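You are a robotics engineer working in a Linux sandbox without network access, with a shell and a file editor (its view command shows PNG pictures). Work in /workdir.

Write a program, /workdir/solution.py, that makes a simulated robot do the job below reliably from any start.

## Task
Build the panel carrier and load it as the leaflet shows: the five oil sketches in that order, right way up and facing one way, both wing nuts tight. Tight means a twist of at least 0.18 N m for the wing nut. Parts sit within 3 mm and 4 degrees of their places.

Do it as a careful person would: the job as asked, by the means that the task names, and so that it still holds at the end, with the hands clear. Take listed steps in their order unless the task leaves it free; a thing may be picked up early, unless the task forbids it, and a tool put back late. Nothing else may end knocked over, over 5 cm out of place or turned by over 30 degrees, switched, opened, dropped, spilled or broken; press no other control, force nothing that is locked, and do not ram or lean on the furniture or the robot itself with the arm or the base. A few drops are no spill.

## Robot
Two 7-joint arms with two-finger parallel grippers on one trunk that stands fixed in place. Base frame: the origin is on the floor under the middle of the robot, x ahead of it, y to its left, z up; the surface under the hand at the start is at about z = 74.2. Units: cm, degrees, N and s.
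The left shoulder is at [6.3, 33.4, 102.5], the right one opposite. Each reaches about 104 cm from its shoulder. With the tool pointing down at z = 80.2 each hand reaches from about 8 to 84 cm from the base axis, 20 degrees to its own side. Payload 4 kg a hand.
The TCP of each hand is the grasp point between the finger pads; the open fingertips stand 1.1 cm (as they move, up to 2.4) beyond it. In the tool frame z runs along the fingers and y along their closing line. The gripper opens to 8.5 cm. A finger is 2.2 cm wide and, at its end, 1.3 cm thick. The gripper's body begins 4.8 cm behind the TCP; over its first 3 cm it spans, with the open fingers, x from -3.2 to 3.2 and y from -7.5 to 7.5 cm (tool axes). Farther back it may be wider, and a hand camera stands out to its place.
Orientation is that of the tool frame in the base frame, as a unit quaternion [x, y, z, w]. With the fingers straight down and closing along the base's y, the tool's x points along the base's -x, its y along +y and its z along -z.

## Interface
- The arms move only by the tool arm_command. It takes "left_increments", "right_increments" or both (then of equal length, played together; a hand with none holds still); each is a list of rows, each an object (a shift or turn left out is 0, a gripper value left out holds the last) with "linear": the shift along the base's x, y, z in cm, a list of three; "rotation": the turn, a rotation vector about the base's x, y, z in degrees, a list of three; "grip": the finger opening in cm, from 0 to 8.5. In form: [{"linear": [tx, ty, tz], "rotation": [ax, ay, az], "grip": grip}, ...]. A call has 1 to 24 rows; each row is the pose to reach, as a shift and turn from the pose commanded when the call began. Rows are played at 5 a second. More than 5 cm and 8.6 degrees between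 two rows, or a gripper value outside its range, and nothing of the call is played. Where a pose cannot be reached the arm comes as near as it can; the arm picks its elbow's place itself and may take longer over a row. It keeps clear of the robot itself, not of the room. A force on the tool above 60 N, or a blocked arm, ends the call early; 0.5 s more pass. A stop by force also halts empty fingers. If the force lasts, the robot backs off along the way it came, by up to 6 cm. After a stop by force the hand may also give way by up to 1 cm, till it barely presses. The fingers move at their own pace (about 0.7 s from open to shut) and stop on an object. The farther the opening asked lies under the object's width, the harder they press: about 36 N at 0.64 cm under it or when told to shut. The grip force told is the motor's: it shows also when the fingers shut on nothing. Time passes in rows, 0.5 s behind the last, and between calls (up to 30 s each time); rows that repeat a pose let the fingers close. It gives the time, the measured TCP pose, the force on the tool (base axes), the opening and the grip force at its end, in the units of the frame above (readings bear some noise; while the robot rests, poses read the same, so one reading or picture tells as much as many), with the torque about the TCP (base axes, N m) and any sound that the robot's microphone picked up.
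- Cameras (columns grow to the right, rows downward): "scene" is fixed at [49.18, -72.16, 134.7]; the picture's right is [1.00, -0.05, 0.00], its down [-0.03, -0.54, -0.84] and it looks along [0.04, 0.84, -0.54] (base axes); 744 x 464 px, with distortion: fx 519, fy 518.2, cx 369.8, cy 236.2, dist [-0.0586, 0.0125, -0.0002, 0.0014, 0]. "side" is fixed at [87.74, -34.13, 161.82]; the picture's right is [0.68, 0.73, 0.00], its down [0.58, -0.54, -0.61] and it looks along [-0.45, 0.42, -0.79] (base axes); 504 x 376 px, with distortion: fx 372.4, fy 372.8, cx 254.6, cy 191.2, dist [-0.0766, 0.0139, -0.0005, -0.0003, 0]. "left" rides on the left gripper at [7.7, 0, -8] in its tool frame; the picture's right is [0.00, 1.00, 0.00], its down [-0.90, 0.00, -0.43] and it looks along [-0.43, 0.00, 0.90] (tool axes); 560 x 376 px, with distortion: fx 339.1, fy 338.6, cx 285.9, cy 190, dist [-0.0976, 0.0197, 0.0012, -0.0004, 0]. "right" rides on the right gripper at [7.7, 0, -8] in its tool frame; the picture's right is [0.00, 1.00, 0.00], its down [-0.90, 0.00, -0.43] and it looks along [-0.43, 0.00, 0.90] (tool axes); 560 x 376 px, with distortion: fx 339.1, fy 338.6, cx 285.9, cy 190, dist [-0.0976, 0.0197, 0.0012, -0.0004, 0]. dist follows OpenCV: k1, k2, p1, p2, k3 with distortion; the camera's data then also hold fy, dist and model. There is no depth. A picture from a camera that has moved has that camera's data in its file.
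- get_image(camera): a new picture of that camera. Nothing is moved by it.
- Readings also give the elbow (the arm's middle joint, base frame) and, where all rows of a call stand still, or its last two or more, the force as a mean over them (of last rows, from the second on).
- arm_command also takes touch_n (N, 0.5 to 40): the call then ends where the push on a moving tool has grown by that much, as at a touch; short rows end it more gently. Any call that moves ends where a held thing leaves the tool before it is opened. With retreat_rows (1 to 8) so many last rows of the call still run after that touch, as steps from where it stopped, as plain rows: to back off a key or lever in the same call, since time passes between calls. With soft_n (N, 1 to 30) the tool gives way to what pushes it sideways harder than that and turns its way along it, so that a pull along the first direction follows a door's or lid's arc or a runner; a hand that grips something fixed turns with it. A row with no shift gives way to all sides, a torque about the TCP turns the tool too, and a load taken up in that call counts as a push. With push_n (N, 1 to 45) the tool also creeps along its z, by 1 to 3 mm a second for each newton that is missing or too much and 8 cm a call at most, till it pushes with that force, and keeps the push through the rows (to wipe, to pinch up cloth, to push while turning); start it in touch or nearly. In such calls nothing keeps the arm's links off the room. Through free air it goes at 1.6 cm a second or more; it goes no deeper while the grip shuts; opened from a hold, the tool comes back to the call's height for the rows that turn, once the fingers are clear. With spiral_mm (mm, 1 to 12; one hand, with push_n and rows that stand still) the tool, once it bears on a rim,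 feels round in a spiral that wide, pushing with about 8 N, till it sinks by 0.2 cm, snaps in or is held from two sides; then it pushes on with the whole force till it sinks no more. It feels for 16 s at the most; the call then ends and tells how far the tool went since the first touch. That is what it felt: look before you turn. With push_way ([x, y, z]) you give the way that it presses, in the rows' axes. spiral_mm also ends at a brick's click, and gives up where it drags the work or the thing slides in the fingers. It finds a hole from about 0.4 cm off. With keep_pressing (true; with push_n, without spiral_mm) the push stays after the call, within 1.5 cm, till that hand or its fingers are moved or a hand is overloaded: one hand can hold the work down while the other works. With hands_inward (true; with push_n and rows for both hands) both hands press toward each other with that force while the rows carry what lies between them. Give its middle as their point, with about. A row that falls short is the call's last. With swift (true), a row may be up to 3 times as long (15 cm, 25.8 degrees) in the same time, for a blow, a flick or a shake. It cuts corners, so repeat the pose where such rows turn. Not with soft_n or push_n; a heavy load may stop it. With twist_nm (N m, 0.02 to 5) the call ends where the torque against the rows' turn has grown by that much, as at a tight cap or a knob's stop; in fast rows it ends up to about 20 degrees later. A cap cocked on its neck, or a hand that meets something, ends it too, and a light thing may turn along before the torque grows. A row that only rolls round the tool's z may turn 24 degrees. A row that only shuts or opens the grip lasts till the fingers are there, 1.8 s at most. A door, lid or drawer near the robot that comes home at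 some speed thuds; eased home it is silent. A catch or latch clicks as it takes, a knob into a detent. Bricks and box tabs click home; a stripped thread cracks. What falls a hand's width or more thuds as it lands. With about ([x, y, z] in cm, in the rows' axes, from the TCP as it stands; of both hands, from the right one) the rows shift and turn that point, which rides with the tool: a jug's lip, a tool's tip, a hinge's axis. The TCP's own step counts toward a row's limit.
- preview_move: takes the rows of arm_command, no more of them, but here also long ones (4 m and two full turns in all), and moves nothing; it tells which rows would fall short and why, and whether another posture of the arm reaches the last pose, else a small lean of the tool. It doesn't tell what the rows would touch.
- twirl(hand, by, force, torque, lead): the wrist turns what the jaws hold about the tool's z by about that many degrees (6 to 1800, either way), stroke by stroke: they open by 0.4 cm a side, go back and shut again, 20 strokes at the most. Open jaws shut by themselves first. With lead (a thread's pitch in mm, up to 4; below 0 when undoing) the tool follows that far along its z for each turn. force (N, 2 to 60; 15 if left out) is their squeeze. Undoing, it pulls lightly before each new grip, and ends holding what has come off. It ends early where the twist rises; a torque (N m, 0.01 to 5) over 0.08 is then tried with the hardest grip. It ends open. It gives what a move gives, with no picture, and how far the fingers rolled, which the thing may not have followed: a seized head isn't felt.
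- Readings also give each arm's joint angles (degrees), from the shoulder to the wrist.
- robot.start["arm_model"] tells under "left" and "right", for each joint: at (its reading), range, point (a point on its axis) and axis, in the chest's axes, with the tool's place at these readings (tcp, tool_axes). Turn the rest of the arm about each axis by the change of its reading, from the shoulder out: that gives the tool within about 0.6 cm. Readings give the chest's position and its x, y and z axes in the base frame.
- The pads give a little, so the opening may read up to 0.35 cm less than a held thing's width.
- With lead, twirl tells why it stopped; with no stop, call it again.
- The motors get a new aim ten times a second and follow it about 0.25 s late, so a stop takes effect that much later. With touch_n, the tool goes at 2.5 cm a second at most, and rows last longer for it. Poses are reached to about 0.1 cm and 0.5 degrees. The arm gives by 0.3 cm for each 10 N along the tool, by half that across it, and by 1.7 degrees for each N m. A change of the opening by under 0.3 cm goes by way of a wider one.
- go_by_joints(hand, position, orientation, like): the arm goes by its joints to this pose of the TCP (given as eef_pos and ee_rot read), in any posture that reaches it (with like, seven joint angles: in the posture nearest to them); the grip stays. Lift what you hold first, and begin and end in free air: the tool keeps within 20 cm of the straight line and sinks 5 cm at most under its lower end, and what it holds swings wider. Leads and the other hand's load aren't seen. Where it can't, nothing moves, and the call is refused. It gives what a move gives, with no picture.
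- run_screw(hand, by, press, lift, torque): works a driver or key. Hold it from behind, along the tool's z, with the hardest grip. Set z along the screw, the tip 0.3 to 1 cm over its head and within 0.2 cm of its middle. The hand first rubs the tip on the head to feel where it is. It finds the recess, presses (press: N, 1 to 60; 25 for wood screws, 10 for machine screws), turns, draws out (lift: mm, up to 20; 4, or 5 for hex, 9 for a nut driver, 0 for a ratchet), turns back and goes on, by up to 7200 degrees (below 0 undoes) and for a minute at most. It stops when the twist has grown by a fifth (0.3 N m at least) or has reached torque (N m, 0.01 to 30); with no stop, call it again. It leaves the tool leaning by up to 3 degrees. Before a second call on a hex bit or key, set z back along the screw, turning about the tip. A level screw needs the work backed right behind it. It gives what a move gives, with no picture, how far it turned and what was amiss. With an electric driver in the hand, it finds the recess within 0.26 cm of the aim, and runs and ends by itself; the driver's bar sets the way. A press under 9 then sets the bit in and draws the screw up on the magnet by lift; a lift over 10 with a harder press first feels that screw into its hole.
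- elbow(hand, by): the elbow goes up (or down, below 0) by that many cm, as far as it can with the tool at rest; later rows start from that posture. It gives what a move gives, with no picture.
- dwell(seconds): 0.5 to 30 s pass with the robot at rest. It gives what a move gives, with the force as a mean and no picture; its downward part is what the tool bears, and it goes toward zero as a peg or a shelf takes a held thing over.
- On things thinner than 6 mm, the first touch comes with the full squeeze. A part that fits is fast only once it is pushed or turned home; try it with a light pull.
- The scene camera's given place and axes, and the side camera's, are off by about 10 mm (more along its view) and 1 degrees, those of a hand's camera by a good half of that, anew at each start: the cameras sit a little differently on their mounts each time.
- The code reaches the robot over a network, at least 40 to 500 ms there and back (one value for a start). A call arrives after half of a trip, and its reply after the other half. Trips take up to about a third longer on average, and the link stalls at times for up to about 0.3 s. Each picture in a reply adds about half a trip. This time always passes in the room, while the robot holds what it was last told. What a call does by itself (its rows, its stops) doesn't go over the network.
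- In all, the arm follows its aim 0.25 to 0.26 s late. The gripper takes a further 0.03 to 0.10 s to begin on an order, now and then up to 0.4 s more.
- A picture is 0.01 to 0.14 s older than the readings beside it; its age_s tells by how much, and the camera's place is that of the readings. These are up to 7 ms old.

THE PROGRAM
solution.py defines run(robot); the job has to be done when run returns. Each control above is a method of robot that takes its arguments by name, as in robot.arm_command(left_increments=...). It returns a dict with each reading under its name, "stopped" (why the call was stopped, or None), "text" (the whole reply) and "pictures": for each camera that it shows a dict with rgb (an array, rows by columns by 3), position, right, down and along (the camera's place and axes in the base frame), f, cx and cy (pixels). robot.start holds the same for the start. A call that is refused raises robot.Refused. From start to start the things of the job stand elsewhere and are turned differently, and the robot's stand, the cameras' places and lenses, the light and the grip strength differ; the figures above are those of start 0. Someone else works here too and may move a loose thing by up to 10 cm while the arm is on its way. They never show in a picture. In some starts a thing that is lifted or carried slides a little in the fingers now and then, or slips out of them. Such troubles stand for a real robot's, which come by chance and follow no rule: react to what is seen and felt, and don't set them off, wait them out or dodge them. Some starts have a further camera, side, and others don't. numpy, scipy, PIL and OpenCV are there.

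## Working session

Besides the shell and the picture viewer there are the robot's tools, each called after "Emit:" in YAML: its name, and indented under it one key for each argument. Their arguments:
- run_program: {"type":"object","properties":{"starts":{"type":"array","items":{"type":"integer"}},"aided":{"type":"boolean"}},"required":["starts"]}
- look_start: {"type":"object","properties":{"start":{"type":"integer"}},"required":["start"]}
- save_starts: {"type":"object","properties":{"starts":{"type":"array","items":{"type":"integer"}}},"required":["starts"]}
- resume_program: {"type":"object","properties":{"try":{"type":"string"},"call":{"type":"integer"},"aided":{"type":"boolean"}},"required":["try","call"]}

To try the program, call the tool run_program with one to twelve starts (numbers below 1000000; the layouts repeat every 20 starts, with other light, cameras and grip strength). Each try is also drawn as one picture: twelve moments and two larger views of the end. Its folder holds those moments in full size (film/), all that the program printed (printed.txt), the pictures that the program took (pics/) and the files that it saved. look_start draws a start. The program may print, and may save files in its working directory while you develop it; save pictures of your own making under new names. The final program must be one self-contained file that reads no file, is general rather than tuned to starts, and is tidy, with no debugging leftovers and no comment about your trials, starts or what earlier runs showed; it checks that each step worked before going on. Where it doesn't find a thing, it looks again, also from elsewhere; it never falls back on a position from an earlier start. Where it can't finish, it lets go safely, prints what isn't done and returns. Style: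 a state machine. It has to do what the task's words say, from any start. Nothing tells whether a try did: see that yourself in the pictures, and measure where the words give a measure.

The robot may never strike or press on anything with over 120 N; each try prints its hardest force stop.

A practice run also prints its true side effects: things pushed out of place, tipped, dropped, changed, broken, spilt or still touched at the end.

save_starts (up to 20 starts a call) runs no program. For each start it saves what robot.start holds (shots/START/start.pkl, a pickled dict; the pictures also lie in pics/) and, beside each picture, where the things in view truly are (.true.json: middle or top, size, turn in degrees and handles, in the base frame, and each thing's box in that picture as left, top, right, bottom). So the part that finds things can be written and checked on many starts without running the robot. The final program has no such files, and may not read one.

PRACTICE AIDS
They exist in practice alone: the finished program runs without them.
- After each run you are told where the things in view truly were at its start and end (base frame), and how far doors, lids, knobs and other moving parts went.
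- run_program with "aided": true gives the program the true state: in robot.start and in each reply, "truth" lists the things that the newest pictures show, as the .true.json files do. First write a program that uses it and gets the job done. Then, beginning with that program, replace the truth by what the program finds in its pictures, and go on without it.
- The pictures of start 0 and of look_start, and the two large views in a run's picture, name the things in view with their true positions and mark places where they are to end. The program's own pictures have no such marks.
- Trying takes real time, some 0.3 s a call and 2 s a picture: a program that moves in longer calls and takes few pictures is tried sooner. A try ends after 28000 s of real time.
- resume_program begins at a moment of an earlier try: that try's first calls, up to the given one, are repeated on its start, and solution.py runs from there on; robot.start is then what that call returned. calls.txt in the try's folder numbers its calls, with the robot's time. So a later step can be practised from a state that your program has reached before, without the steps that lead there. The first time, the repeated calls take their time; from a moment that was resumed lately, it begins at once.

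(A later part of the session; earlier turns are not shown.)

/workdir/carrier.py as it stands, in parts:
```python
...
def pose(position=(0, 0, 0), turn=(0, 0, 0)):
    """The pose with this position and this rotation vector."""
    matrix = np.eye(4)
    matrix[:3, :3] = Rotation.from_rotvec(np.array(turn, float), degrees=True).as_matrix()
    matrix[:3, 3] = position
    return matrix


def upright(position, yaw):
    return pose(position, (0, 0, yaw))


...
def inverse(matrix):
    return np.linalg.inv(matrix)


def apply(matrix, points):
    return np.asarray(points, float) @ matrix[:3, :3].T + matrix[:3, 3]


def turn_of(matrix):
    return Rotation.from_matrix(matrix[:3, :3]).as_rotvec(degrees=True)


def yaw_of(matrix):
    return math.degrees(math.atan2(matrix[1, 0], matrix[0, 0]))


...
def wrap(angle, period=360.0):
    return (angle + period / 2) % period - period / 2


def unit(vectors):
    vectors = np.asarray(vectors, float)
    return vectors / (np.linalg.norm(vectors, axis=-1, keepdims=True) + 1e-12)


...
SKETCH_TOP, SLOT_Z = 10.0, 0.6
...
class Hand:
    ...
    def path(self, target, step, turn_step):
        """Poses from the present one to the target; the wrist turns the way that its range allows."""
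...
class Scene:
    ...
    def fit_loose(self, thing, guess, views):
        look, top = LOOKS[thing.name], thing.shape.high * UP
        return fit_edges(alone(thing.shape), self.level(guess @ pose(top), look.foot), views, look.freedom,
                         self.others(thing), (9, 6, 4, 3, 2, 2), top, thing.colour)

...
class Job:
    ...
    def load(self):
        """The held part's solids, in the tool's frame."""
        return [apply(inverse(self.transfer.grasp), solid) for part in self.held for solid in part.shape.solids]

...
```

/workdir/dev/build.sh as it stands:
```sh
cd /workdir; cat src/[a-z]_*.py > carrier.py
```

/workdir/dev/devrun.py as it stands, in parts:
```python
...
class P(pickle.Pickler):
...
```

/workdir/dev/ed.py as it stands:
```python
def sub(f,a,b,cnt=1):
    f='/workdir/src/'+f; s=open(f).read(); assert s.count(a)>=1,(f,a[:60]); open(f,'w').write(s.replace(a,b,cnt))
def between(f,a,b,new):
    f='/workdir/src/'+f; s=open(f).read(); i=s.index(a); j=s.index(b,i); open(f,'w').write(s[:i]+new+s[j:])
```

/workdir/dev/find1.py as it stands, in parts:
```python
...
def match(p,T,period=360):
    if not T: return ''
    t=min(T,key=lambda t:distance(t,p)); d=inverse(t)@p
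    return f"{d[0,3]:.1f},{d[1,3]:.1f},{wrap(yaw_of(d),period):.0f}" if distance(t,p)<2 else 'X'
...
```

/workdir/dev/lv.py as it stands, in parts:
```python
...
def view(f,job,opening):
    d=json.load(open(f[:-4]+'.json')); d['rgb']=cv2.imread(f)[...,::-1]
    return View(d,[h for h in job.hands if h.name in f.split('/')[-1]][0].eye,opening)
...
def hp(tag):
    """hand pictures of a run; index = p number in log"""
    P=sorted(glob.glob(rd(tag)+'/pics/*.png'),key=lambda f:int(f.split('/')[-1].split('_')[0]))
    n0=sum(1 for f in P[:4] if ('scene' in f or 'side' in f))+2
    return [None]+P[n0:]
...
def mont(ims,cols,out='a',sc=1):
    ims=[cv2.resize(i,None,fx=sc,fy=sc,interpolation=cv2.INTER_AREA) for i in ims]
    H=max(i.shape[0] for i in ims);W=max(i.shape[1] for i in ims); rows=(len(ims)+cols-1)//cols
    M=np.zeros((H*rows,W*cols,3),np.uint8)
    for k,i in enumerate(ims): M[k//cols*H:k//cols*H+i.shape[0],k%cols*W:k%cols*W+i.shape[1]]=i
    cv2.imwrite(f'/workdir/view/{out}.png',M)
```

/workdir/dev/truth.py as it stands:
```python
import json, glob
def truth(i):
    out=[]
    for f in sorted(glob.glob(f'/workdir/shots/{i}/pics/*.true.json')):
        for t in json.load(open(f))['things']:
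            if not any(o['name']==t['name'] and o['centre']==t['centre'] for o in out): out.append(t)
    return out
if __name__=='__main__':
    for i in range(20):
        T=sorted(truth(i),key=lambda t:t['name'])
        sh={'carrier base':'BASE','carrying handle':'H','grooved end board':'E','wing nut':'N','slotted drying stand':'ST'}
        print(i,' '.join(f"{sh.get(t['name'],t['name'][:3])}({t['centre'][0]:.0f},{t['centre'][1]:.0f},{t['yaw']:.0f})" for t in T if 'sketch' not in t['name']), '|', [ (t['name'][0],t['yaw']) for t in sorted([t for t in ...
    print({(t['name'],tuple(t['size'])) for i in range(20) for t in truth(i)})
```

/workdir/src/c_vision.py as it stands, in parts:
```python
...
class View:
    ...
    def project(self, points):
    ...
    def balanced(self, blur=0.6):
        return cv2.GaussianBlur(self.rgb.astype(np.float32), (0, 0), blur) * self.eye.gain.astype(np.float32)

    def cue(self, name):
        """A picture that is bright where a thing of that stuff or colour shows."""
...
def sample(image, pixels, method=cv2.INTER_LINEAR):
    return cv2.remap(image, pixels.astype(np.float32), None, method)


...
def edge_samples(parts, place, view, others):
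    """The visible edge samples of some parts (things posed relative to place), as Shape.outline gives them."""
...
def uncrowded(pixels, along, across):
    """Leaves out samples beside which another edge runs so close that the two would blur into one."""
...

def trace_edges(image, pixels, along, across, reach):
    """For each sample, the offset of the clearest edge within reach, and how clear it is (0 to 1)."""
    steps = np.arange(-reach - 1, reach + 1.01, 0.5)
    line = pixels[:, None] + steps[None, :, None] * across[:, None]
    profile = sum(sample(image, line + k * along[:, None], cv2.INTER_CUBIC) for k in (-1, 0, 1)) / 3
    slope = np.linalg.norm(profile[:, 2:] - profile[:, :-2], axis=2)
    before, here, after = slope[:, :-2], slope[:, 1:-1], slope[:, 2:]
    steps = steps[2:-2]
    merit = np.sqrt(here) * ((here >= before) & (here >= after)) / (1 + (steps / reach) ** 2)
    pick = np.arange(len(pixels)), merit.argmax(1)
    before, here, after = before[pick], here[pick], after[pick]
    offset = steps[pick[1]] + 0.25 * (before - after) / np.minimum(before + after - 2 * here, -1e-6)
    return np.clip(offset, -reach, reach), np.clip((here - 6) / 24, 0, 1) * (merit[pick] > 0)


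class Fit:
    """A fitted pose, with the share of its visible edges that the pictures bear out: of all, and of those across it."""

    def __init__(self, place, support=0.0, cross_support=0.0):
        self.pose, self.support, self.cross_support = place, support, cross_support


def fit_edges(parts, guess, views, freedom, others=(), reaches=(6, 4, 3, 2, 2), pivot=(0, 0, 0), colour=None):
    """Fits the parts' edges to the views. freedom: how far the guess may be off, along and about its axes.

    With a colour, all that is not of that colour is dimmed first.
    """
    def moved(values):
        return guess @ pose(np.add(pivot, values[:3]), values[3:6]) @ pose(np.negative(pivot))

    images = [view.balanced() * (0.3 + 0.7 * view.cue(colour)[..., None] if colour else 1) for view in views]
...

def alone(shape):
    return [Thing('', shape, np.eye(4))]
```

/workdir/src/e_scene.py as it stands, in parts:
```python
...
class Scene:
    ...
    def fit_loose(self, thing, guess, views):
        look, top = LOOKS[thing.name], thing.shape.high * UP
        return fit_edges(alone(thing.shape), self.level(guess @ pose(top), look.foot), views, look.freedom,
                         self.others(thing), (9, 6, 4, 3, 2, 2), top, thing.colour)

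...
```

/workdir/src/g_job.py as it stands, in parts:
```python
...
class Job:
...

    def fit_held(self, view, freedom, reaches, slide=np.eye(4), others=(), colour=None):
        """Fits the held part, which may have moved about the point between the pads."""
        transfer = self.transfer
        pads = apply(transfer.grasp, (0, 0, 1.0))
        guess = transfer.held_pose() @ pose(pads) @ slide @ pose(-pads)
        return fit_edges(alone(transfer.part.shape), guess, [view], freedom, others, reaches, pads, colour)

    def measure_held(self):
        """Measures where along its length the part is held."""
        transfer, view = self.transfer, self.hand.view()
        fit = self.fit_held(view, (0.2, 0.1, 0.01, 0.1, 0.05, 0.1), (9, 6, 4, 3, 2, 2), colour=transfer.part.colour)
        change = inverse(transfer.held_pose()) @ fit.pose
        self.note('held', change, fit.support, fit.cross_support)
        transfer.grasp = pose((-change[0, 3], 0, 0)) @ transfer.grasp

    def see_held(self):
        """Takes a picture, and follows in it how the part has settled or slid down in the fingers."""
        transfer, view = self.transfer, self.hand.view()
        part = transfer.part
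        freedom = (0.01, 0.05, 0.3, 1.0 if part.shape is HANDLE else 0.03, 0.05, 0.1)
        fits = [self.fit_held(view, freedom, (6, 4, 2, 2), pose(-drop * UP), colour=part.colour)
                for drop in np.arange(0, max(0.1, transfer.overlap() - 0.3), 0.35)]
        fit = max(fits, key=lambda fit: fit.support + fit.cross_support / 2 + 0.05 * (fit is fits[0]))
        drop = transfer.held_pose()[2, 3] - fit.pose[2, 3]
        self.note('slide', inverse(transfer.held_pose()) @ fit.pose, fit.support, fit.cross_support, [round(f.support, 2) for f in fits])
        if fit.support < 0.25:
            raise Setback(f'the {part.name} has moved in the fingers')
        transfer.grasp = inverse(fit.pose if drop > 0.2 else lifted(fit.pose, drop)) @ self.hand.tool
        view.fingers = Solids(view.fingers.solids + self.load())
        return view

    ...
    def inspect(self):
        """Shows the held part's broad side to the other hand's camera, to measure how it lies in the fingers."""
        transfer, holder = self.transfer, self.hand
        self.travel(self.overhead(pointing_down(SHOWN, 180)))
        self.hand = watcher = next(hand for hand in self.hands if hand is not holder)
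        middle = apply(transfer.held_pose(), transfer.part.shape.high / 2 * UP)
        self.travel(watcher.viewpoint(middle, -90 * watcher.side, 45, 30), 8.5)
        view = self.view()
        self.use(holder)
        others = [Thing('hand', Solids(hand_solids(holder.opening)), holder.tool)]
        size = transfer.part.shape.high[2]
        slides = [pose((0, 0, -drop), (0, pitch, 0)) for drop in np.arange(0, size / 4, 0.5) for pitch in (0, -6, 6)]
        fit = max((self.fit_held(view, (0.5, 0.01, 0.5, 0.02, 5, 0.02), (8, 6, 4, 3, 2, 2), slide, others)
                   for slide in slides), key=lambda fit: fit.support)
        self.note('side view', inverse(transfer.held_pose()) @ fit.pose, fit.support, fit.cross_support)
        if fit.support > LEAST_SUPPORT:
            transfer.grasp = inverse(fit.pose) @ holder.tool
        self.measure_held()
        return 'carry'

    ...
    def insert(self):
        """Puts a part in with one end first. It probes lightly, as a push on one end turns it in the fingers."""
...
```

```bash
cd /workdir; cat > dev/pickfit.py <<'E'
"""replay sketch pick fits from perturbed guesses against truth"""
from lv import *
import re, pickle, time
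def cases():
    out=[]
    for d in sorted(glob.glob('/workdir/runs/02[4-7]_*')):
        tag=d.split('/')[-1]
        if not os.path.exists(d+'/truth.jsonl'): continue
        T={p:t for n,p,t in map(json.loads,open(d+'/truth.jsonl'))}
        L=open(d+'/log.txt').read().split('\n'); P=hp(tag); seen=set()
        for k,l in enumerate(L):
            m=re.match(r'(\d+) p(\d+) == pick',l)
            if not m: continue
            try: job=load(f'{d}/s{int(m[1]):04d}_pick.pkl')[0]
            except Exception as e: continue
            part=job.transfer.part
            if not part.colour or part.name in seen: continue
            ps=[]
            for l2 in L[k+1:]:
                if '==' in l2: break
                if ' loose ' in l2: ps.append(int(l2.split()[1][1:]))
            ps=sorted(set(ps))
            if len(ps)<2 or ps[-1]>=len(P): continue
            tr=[x for x in T.get(ps[0],[]) if x['name'].startswith(part.name)]
            if not tr or tr[0]['tilt']>3: continue
            seen.add(part.name)
            yaw=tr[0]['yaw']; yaw=yaw+180*(abs(wrap(yaw-yaw_of(part.pose)))>90)
            true=upright((*tr[0]['centre'][:2],job.scene.table_z+SLOT_Z),yaw)
            out.append((tag,job,[view(P[i],job,2.2) for i in ps[:2]],true,ps))
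    return out
if __name__=='__main__':
    rng=np.random.default_rng(0); t0=time.time(); E=[]
    for tag,job,views,true,ps in cases():
        part=job.transfer.part; sc=job.scene; line=f'{tag} {part.name} {ps}'
        for k in range(3):
            part.pose=true@upright(rng.uniform(-1,1,3)*(0.4,0.35,0),rng.uniform(-1.5,1.5))
            s=[]
            for vs in (views[:1],views[1:],views):
                f=sc.fit_loose(part,part.pose,vs); part.pose=f.pose; s.append(f.support)
            e=inverse(true)@f.pose@pose((0,0,8)); E.append((e[0,3],e[1,3],*turn_of(e)[[0,2]],min(s)))
            line+=' | x%.2f y%.2f r%.1f w%.1f s%.2f'%E[-1]
        print(line)
    E=np.array(E); print(np.abs(E).mean(0),np.abs(E).max(0),E[:,4].min(),time.time()-t0)
E
cd dev; sh build.sh; python pickfit.py | tail -32
```

```text
024_start13 purple [28, 29] | x-0.01 y0.08 r-0.1 w-0.2 s0.77 | x0.95 y0.38 r0.3 w-1.1 s0.24 | x0.00 y0.24 r-0.8 w-1.8 s0.31
024_start13 blue [34, 35] | x-0.07 y0.06 r0.0 w-0.3 s0.90 | x-0.08 y0.23 r-0.4 w-1.9 s0.40 | x-0.07 y0.06 r0.0 w-0.3 s0.90
024_start13 green [41, 42] | x-0.05 y-0.02 r-0.1 w-0.4 s0.85 | x-0.03 y0.16 r-0.5 w-1.9 s0.30 | x-0.03 y0.16 r-0.4 w-1.9 s0.29
024_start13 yellow [47, 48] | x-0.07 y-0.02 r-0.1 w-0.3 s0.90 | x-0.07 y-0.02 r-0.1 w-0.3 s0.89 | x-0.07 y-0.02 r-0.1 w-0.3 s0.90
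024_start13 red [53, 54] | x-0.05 y-0.03 r-0.2 w-0.3 s0.73 | x-0.05 y-0.03 r-0.2 w-0.3 s0.87 | x-0.05 y-0.03 r-0.2 w-0.3 s0.71
024_start20 purple [27, 28] | x-0.04 y-0.15 r-0.1 w0.2 s0.67 | x-0.04 y-0.15 r-0.1 w0.2 s0.72 | x-0.04 y-0.15 r-0.1 w0.2 s0.72
024_start7 purple [27, 28] | x-0.07 y0.03 r0.0 w0.3 s0.64 | x-0.07 y0.03 r0.0 w0.3 s0.64 | x-0.07 y0.03 r0.0 w0.3 s0.64
024_start7 blue [33, 34] | x-0.07 y0.01 r-0.0 w0.3 s0.64 | x-0.07 y0.01 r-0.0 w0.3 s0.63 | x-0.07 y0.01 r-0.0 w0.3 s0.63
024_start7 green [39, 40] | x-1.41 y0.30 r0.7 w-0.1 s0.43 | x-0.06 y0.05 r-0.2 w0.3 s0.88 | x-0.06 y0.05 r-0.2 w0.3 s0.88
024_start7 yellow [52, 53] | x-0.06 y0.06 r-0.2 w0.4 s0.66 | x-0.06 y0.06 r-0.0 w0.3 s0.94 | x-0.06 y0.06 r-0.0 w0.3 s0.94
024_start7 red [58, 59] | x-0.06 y0.06 r-0.1 w0.4 s0.93 | x-0.06 y0.06 r-0.1 w0.4 s0.93 | x-0.06 y0.06 r-0.1 w0.4 s0.93
027_start13 purple [27, 28] | x-0.01 y0.13 r-3.0 w-1.6 s0.36 | x-0.01 y0.13 r-3.0 w-1.6 s0.36 | x-0.01 y0.13 r-3.0 w-1.6 s0.36
027_start13 blue [62, 63] | x-0.07 y0.35 r-2.7 w-0.1 s0.45 | x-0.07 y0.35 r-2.7 w-0.1 s0.45 | x-0.05 y0.21 r0.0 w-1.6 s0.32
027_start13 green [104, 105] | x-0.05 y-0.01 r-0.1 w-0.3 s0.84 | x-0.05 y-0.01 r-0.1 w-0.3 s0.84 | x-0.05 y-0.01 r-0.1 w-0.3 s0.84
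027_start13 yellow [110, 111] | x0.56 y0.18 r-1.6 w-0.6 s0.54 | x-0.07 y0.03 r0.2 w-0.2 s0.79 | x0.56 y0.18 r-1.6 w-0.6 s0.24
027_start13 red [122, 123] | x-0.07 y0.01 r-0.1 w-0.3 s0.81 | x-0.07 y0.01 r-0.1 w-0.3 s0.81 | x2.85 y-0.03 r-0.9 w-0.2 s0.39
027_start20 purple [27, 28] | x0.21 y0.13 r1.7 w0.3 s0.42 | x0.21 y0.13 r1.7 w0.3 s0.36 | x0.03 y-0.01 r-0.7 w-1.6 s0.39
027_start20 blue [53, 54] | x-0.10 y0.07 r-2.7 w-1.1 s0.35 | x-0.10 y0.07 r-2.7 w-1.2 s0.36 | x-0.11 y0.10 r-2.6 w-0.9 s0.32
027_start21 purple [41, 42] | x0.04 y0.18 r0.8 w0.1 s0.68 | x0.04 y0.18 r0.8 w0.1 s0.68 | x0.94 y0.31 r0.4 w1.8 s0.34
027_start21 blue [53, 54] | x-0.02 y0.09 r0.3 w0.2 s0.79 | x0.40 y0.20 r-2.3 w-0.2 s0.43 | x0.33 y0.22 r-2.0 w-0.2 s0.43
027_start21 green [59, 60] | x0.32 y0.22 r-0.7 w-1.6 s0.31 | x0.03 y0.08 r0.0 w0.0 s0.77 | x0.33 y0.22 r-0.7 w-1.6 s0.28
027_start21 yellow [66, 67] | x0.03 y0.15 r0.1 w0.1 s0.67 | x0.03 y0.15 r0.1 w0.1 s0.84 | x0.03 y0.15 r0.1 w0.1 s0.85
027_start21 red [72, 73] | x-0.02 y0.15 r0.6 w0.1 s0.82 | x-0.02 y0.15 r0.6 w0.1 s0.82 | x-0.02 y0.15 r0.6 w0.1 s0.81
027_start5 purple [28, 29] | x-0.01 y0.10 r0.3 w0.1 s0.65 | x0.02 y0.29 r1.5 w-1.8 s0.28 | x0.02 y0.29 r1.5 w-1.8 s0.28
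027_start5 blue [45, 46] | x-0.02 y0.11 r0.3 w-0.0 s0.68 | x-0.02 y0.11 r0.3 w-0.0 s0.68 | x-0.02 y0.30 r0.7 w-1.9 s0.32
027_start5 green [63, 64] | x-0.03 y0.10 r0.1 w-0.4 s0.73 | x-0.03 y0.26 r0.6 w-1.8 s0.20 | x-0.03 y0.10 r0.1 w-0.4 s0.73
027_start5 yellow [69, 70] | x-0.08 y0.11 r0.1 w0.0 s0.82 | x-0.08 y0.11 r0.1 w0.0 s0.82 | x-0.08 y0.11 r0.1 w0.0 s0.83
027_start5 red [75, 76] | x0.01 y0.12 r-0.1 w-0.0 s0.78 | x0.01 y0.12 r-0.1 w-0.0 s0.78 | x0.01 y0.12 r-0.1 w-0.0 s0.78
[0.15 0.12 0.62 0.56 0.63] [2.85 0.38 2.97 1.95 0.94] 0.2045696984949451 26.169838666915894
```

```bash
cd /workdir; cp -r src dev/src_v3; cat dev/find4.py | head -60; cat dev/slide3.py | head -50; python - <<'E'
import sys; sys.path.insert(0,'dev')
from ed import *
between('c_vision.py','def trace_edges(','class Fit:','''def edge_profiles(image, pixels, along, across, reach):
    """For each sample, how steeply the colour changes at each half pixel across it, one step beyond the reach."""
    steps = np.arange(-reach - 1, reach + 1.01, 0.5)
    line = pixels[:, None] + steps[None, :, None] * across[:, None]
    colours = sum(sample(image, line + k * along[:, None], cv2.INTER_CUBIC) for k in (-1, 0, 1)) / 3
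    return np.linalg.norm(colours[:, 2:] - colours[:, :-2], axis=2)


def ridges(profiles):
    """How clear an edge (0 to 1) lies at each half pixel within the reach."""
    here = profiles[:, 1:-1]
    return np.clip((here - 6) / 24, 0, 1) * ((here >= profiles[:, :-2]) & (here >= profiles[:, 2:]))


def clearest_edges(profiles, reach):
    """For each sample, the offset of its clearest edge, and how clear that is."""
    steps, clarity, rows = np.arange(-reach, reach + 0.01, 0.5), ridges(profiles), np.arange(len(profiles))
    best = (np.sqrt(profiles[:, 1:-1]) * (clarity > 0) / (1 + (steps / reach) ** 2)).argmax(1)
    before, here, after = (profiles[rows, best + k] for k in range(3))
    offset = steps[best] + 0.25 * (before - after) / np.minimum(before + after - 2 * here, -1e-6)
    return np.clip(offset, -reach, reach), clarity[rows, best]


def vote(slopes, profiles, weights, freedom, reach):
    """The change of pose that lays most samples on edges at once, so that no edge is taken for its neighbour."""
    spread = np.minimum(freedom, 0.5 * reach / (np.percentile(np.abs(slopes), 95, axis=0) + 1e-9))
    every = len(slopes) // 500 + 1
    slopes, weights, marks = slopes[::every], weights[::every], np.pad(ridges(profiles[::every]), ((0, 0), (1, 1)))
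    rows, random = np.arange(len(slopes)), np.random.default_rng(0)
    best = np.zeros((1, 6))
    for scale, blur in ((1.0, 3.0), (0.3, 2.0), (0.1, 1.5)):
        worth = np.minimum(cv2.GaussianBlur(marks, (13, 1), blur) * 2.5 * blur, 1) * weights[:, None]
        tries = np.repeat(best, 1200 // len(best), 0) + scale * spread * random.normal(size=(1200, 6))
        tries[:len(best)] = best
        columns = np.clip(np.rint(2 * (tries @ slopes.T + reach) + 1), 0, marks.shape[1] - 1).astype(int)
        merit = worth[rows, columns].sum(1) / weights.sum() - 0.01 * np.square(tries / freedom).sum(1)
        best = tries[np.argsort(-merit)[:20]]
    return best[0]


''')
between('c_vision.py','def fit_edges(','def alone(','''def fit_edges(parts, guess, views, freedom, others=(), reach=9, pivot=(0, 0, 0), colour=None):
    """Fits the parts' edges to the views. freedom: how far the guess may be off, along and about its axes.

    With a colour, all that is not of that colour is dimmed first.
    """
    def moved(values):
        return guess @ pose(np.add(pivot, values[:3]), values[3:6]) @ pose(np.negative(pivot))

    def measure(view, image, values, reach):
        """Rows for the samples in one view: how each value shifts it, its weight, its way, and its profile."""
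        place = moved(values)
        samples = edge_samples(parts, place, view, others)
        if len(samples) < 5:
            return np.zeros((0, 12 + 4 * reach))
        points = samples[:, :3]
        pixels = view.project(apply(place, points))
        along = unit(view.project(apply(place, points + 0.01 * samples[:, 3:6])) - pixels)
        across = along[:, ::-1] * (-1, 1)
        shifted = [apply(moved(values + 0.01 * axis), points) for axis in np.eye(7)[:6]]
        shifted.append(apply(place, points + 0.01 * samples[:, 6:9]))
        slopes = ((view.project(np.array(shifted)) - pixels) * across).sum(2).T / 0.01
        slopes[:, 6] = np.sign(slopes[:, 6])
        profiles = edge_profiles(image, pixels + values[6] * slopes[:, 6:] * across, along, across, reach)
        return np.c_[slopes, samples[:, [9, 4]], profiles][uncrowded(pixels, along, across)]

    images = [view.balanced() * (0.3 + 0.7 * view.cue(colour)[..., None] if colour else 1) for view in views]
    # The seventh value is how many pixels too wide a silhouette looks.
    stiffness = np.diag(0.3 / np.square([*freedom, 0.3]))
    values = np.zeros(7)
    for stage, reach in enumerate((reach, 3, 3, 2, 2)):
        rows = np.vstack([measure(view, image, values, reach) for view, image in zip(views, images)])
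        if len(rows) < 10:
            return Fit(guess)
        slopes, (weights, crosswise), profiles = rows[:, :7], rows[:, 7:9].T, rows[:, 9:]
        if stage == 0:
            values[:6] = vote(slopes[:, :6], profiles, weights, np.array(freedom), reach)
            continue
        offsets, clarity = clearest_edges(profiles, reach)
        change = np.zeros(7)
        for scale in np.geomspace(reach / 2, 0.7, 6):
            weighted = slopes * (weights * clarity / (1 + ((offsets - slopes @ change) / scale) ** 2))[:, None]
            change = np.linalg.solve(weighted.T @ slopes + stiffness, weighted.T @ offsets - stiffness @ values)
        values = values + change
    borne_out = (np.abs(offsets - slopes @ change) < 1) * clarity
    return Fit(moved(values), *(float(borne_out @ w / (w.sum() + 1e-6)) for w in (weights, weights * crosswise ** 2)))


''')
sub('e_scene.py','(9, 6, 4, 3, 2, 2), top','14, top')
sub('g_job.py','freedom, reaches, slide','freedom, reach, slide')
sub('g_job.py','others, reaches, pads','others, reach, pads')
sub('g_job.py','(9, 6, 4, 3, 2, 2), colour','9, colour')
sub('g_job.py','(6, 4, 2, 2), pose','6, pose')
sub('g_job.py','(8, 6, 4, 3, 2, 2), slide','9, slide')
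E
cd dev; sh build.sh; python pickfit.py | tail -32
```

```text
from find1 import *
N={'base':'carrier base','board':'grooved end board','handle':'carrying handle','nut':'wing nut','leaflet':'leaflet'}
for i in map(int,sys.argv[1:]):
    S=pickle.load(open(f'/workdir/dev/sv{i}.pkl','rb')); V=S['left']+S['right']
    sc=Scene(74.2); t0=time.time(); out=[]
    sc.search_carrier(V); un=sc.search_loose(sc.loose(),V); t1=time.time()-t0
    for t in sc.things:
        if t is sc.stand: continue
        if t.pose is None: out.append(t.name+' NONE'); continue
        f=sc.fit_loose(t,t.pose,best_views(V,t.shape,t.pose)); p=t.pose@pose((0,9.3*(t.name=='leaflet'),0))
        out.append(f"{t.name[:3]} {f.support:.2f} {match(p,tr(i,N.get(t.name,t.name+' oil sketch')),180 if t.name in('base','handle','nut') else 360)}")
    print(i,round(t1),' | '.join(out),flush=True)
from lv import *
import re
devrun.LOG=open('/dev/null','w'); devrun.R=type('R',(),dict(n=0,pics=0))
N={'board':'end board','handle':'handle','nut':'wing nut'}
for tag in sys.argv[1:]:
    P=hp(tag); T={p:t for n,p,t in map(json.loads,open(rd(tag)+'/truth.jsonl'))}
    for l in open(rd(tag)+'/log.txt'):
        m=re.match(r'(\d+) p(\d+) == lift',l)
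        if not m: continue
        call,p=int(m[1]),int(m[2]); job=load(f'{rd(tag)}/s{call:04d}_lift.pkl')[0]; t=job.transfer; h=t.hand; out=[]
        g0=t.grasp.copy()
        for k in (0,1,2):
            if p+k>=len(P): break
            v=view(P[p+k],job,t.grip.width); h.view=lambda:v; h.bias=inverse(h.read_pose())@v.tool
            log=[]; job.note=lambda *w:log.append(w)
            try: (job.see_held if k else job.measure_held)()
            except Setback: pass
            e=v.tool@inverse(g0); c=apply(e,t.part.shape.high/2*UP)
            o=[np.array(x['centre'])-c for x in T[p+k] if N.get(t.part.name,t.part.name) in x['name']]
            d=min(o,key=np.linalg.norm)[2] if o else np.nan; w=log[0]
            out.append(f"x{w[1][0,3]:.2f} y{w[1][1,3]:.2f} z{w[1][2,3]:.2f}({d:.1f}) {w[2]:.2f}/{w[3]:.2f}")
        print(tag[4:],t.part.name[:3],' | '.join(out))
024_start13 purple [28, 29] | x-0.01 y0.08 r-0.0 w-0.2 s0.77 | x-0.01 y0.08 r-0.0 w-0.2 s0.77 | x-0.01 y0.08 r-0.0 w-0.2 s0.77
024_start13 blue [34, 35] | x-0.07 y0.06 r0.0 w-0.3 s0.90 | x-0.07 y0.06 r0.0 w-0.3 s0.90 | x-0.07 y0.06 r0.0 w-0.3 s0.90
024_start13 green [41, 42] | x-0.05 y-0.02 r-0.1 w-0.4 s0.84 | x-0.05 y-0.02 r-0.1 w-0.4 s0.84 | x-0.05 y-0.02 r-0.1 w-0.4 s0.84
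024_start13 yellow [47, 48] | x-0.07 y-0.02 r-0.1 w-0.3 s0.91 | x-0.07 y-0.02 r-0.1 w-0.3 s0.90 | x-0.07 y-0.02 r-0.1 w-0.3 s0.90
024_start13 red [53, 54] | x-0.05 y-0.03 r-0.2 w-0.3 s0.88 | x-0.05 y-0.03 r-0.2 w-0.3 s0.88 | x-0.05 y-0.03 r-0.2 w-0.3 s0.88
024_start20 purple [27, 28] | x-0.04 y-0.15 r-0.1 w0.2 s0.85 | x-0.04 y-0.15 r-0.1 w0.2 s0.85 | x-0.04 y-0.15 r-0.1 w0.2 s0.85
024_start7 purple [27, 28] | x-0.07 y0.03 r0.0 w0.3 s0.89 | x-0.07 y0.03 r0.0 w0.3 s0.89 | x-0.07 y0.03 r0.0 w0.3 s0.89
024_start7 blue [33, 34] | x-0.07 y0.01 r0.0 w0.3 s0.94 | x-0.07 y0.01 r0.0 w0.3 s0.94 | x-0.07 y0.01 r0.0 w0.3 s0.94
024_start7 green [39, 40] | x-0.06 y0.05 r-0.2 w0.3 s0.88 | x-0.06 y0.05 r-0.2 w0.3 s0.88 | x-0.06 y0.05 r-0.2 w0.3 s0.88
024_start7 yellow [52, 53] | x-0.07 y0.06 r-0.0 w0.3 s0.94 | x-0.07 y0.06 r-0.0 w0.3 s0.94 | x-0.07 y0.06 r-0.0 w0.3 s0.94
024_start7 red [58, 59] | x-0.06 y0.05 r-0.0 w0.3 s0.93 | x-0.06 y0.05 r-0.0 w0.3 s0.93 | x-0.06 y0.05 r-0.0 w0.3 s0.93
027_start13 purple [27, 28] | x-0.02 y0.07 r0.6 w-0.1 s0.65 | x-0.02 y0.07 r0.6 w-0.1 s0.64 | x-0.02 y0.07 r0.6 w-0.1 s0.65
027_start13 blue [62, 63] | x-0.02 y0.07 r0.3 w-0.1 s0.74 | x-0.02 y0.07 r0.3 w-0.1 s0.74 | x-0.02 y0.07 r0.3 w-0.1 s0.74
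027_start13 green [104, 105] | x-0.05 y-0.01 r-0.1 w-0.3 s0.83 | x-0.05 y-0.01 r-0.1 w-0.3 s0.83 | x-0.05 y-0.01 r-0.1 w-0.3 s0.84
027_start13 yellow [110, 111] | x-0.07 y0.03 r0.3 w-0.2 s0.79 | x-0.07 y0.03 r0.3 w-0.2 s0.78 | x-0.07 y0.03 r0.3 w-0.2 s0.79
027_start13 red [122, 123] | x-0.07 y0.02 r0.0 w-0.3 s0.80 | x-0.07 y0.01 r-0.0 w-0.3 s0.82 | x-0.07 y0.02 r-0.0 w-0.3 s0.81
027_start20 purple [27, 28] | x-0.01 y-0.12 r0.2 w0.1 s0.63 | x-0.01 y-0.12 r0.2 w0.1 s0.63 | x-0.01 y-0.12 r0.2 w0.1 s0.63
027_start20 blue [53, 54] | x-0.04 y-0.06 r0.1 w0.2 s0.83 | x-0.04 y-0.06 r0.0 w0.2 s0.83 | x-0.04 y-0.06 r0.0 w0.2 s0.82
027_start21 purple [41, 42] | x0.04 y0.18 r0.8 w0.1 s0.61 | x0.03 y0.15 r-0.0 w0.2 s0.61 | x0.04 y0.18 r0.8 w0.1 s0.61
027_start21 blue [53, 54] | x-0.02 y0.10 r0.4 w0.2 s0.74 | x-0.02 y0.10 r0.4 w0.2 s0.74 | x-0.02 y0.10 r0.4 w0.2 s0.74
027_start21 green [59, 60] | x0.03 y0.08 r0.0 w0.0 s0.77 | x0.03 y0.08 r0.0 w0.0 s0.76 | x0.03 y0.08 r0.0 w0.0 s0.77
027_start21 yellow [66, 67] | x0.03 y0.15 r0.2 w0.1 s0.85 | x0.03 y0.15 r0.2 w0.1 s0.84 | x0.03 y0.15 r0.2 w0.1 s0.84
027_start21 red [72, 73] | x-0.02 y0.16 r0.6 w0.1 s0.78 | x-0.02 y0.16 r0.6 w0.1 s0.78 | x-0.02 y0.16 r0.6 w0.1 s0.78
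027_start5 purple [28, 29] | x-0.01 y0.10 r0.3 w0.1 s0.65 | x-0.01 y0.10 r0.3 w0.1 s0.65 | x-0.01 y0.10 r0.3 w0.1 s0.65
027_start5 blue [45, 46] | x-0.02 y0.11 r0.3 w-0.0 s0.68 | x-0.02 y0.11 r0.3 w-0.0 s0.68 | x-0.02 y0.11 r0.3 w-0.0 s0.68
027_start5 green [63, 64] | x-0.03 y0.10 r0.2 w-0.4 s0.72 | x-0.03 y0.10 r0.2 w-0.4 s0.72 | x-0.03 y0.10 r0.2 w-0.4 s0.72
027_start5 yellow [69, 70] | x-0.08 y0.11 r0.2 w0.0 s0.79 | x-0.08 y0.11 r0.2 w0.0 s0.79 | x-0.08 y0.11 r0.2 w0.0 s0.79
027_start5 red [75, 76] | x0.01 y0.12 r-0.1 w-0.0 s0.78 | x0.01 y0.12 r-0.1 w-0.0 s0.78 | x0.01 y0.12 r-0.1 w-0.0 s0.78
[0.04 0.08 0.18 0.2  0.8 ] [0.08 0.18 0.84 0.38 0.94] 0.6082376433550354 36.8102023601532
```

```bash
cd /workdir; python - <<'E'
import sys; sys.path[:0]=['.','dev']
from lv import *
import pickle
s=pickle.load(open('shots/0/start.pkl','rb'))
for k,v in s['arm_model']['left'].items(): print(k,v)
ims=[cv2.imread(sorted(glob.glob(f'shots/{i}/pics/*scene.png'))[0]) for i in (0,2,6,13)]
ims+=[cv2.imread(sorted(glob.glob(f'runs/027_start{i}/film/11*.png'))[0]) for i in (2,22)]
print([i.shape for i in ims])
mont([cv2.resize(i,(744,464)) for i in ims],2)
E
cat dev/reach.py | head -40
```

```text
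at [36.72, 23.22, 66.98, 91.46, -21.64, 79.75, -147.47]
range [[-175.0, 175.0], [-126.0, 126.0], [-175.0, 175.0], [2.0, 145.0], [-175.0, 175.0], [-117.0, 117.0], [-175.0, 175.0]]
point [[6.0, 33.0, -12.84], [6.32, 33.43, 0.0], [13.35, 28.98, 19.33], [20.28, 23.5, 38.44], [37.87, 34.0, 34.51], [46.67, 39.58, 32.63], [46.69, 39.57, 15.88]]
axis [[0.0, 0.0, -1.0], [0.5979, 0.8016, 0.0], [0.316, -0.2357, 0.919], [-0.4442, 0.8192, 0.3628], [0.8301, 0.5287, -0.1775], [-0.5372, 0.8435, -0.0001], [0.0005, 0.0002, -1.0]]
slides [False, False, False, False, False, False, False]
tcp [46.69, 39.57, 1.68]
tool_axes [[-1.0, 0.0006, -0.0005], [0.0006, 1.0, 0.0002], [0.0005, 0.0002, -1.0]]
[(464, 744, 3), (464, 744, 3), (464, 744, 3), (464, 744, 3), (400, 640, 3), (400, 640, 3)]
import sys; sys.path.insert(0,'dev')
from truth import truth
import numpy as np
sh={'L':np.array([6,33,102.5]),'R':np.array([6,-33,102.5])}
def d(h,xy,z): return np.linalg.norm(np.r_[xy,z+31]-sh[h])
for i in range(20):
    T=truth(i); b=[t for t in T if t['name']=='carrier base'][0]; a=np.radians(b['yaw']); c=np.array(b['centre'][:2])
    rods=[c+s*8.62*np.array([np.cos(a),np.sin(a)]) for s in (1,-1)]
    f=lambda xy,z:f"{d('L',xy,z):.0f}/{d('R',xy,z):.0f}"
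    g=lambda n,z:' '.join(f(t['centre'][:2],z) for t in T if n in t['name'])
    print(f"{i:2d} rods",f(rods[0],99.5),f(rods[1],99.5),'mid',f(c,99),'| boards',g('end board',99),'| handle',g('handle',94),'| nuts',g('nut',92),'| yel',g('yellow',99))
```

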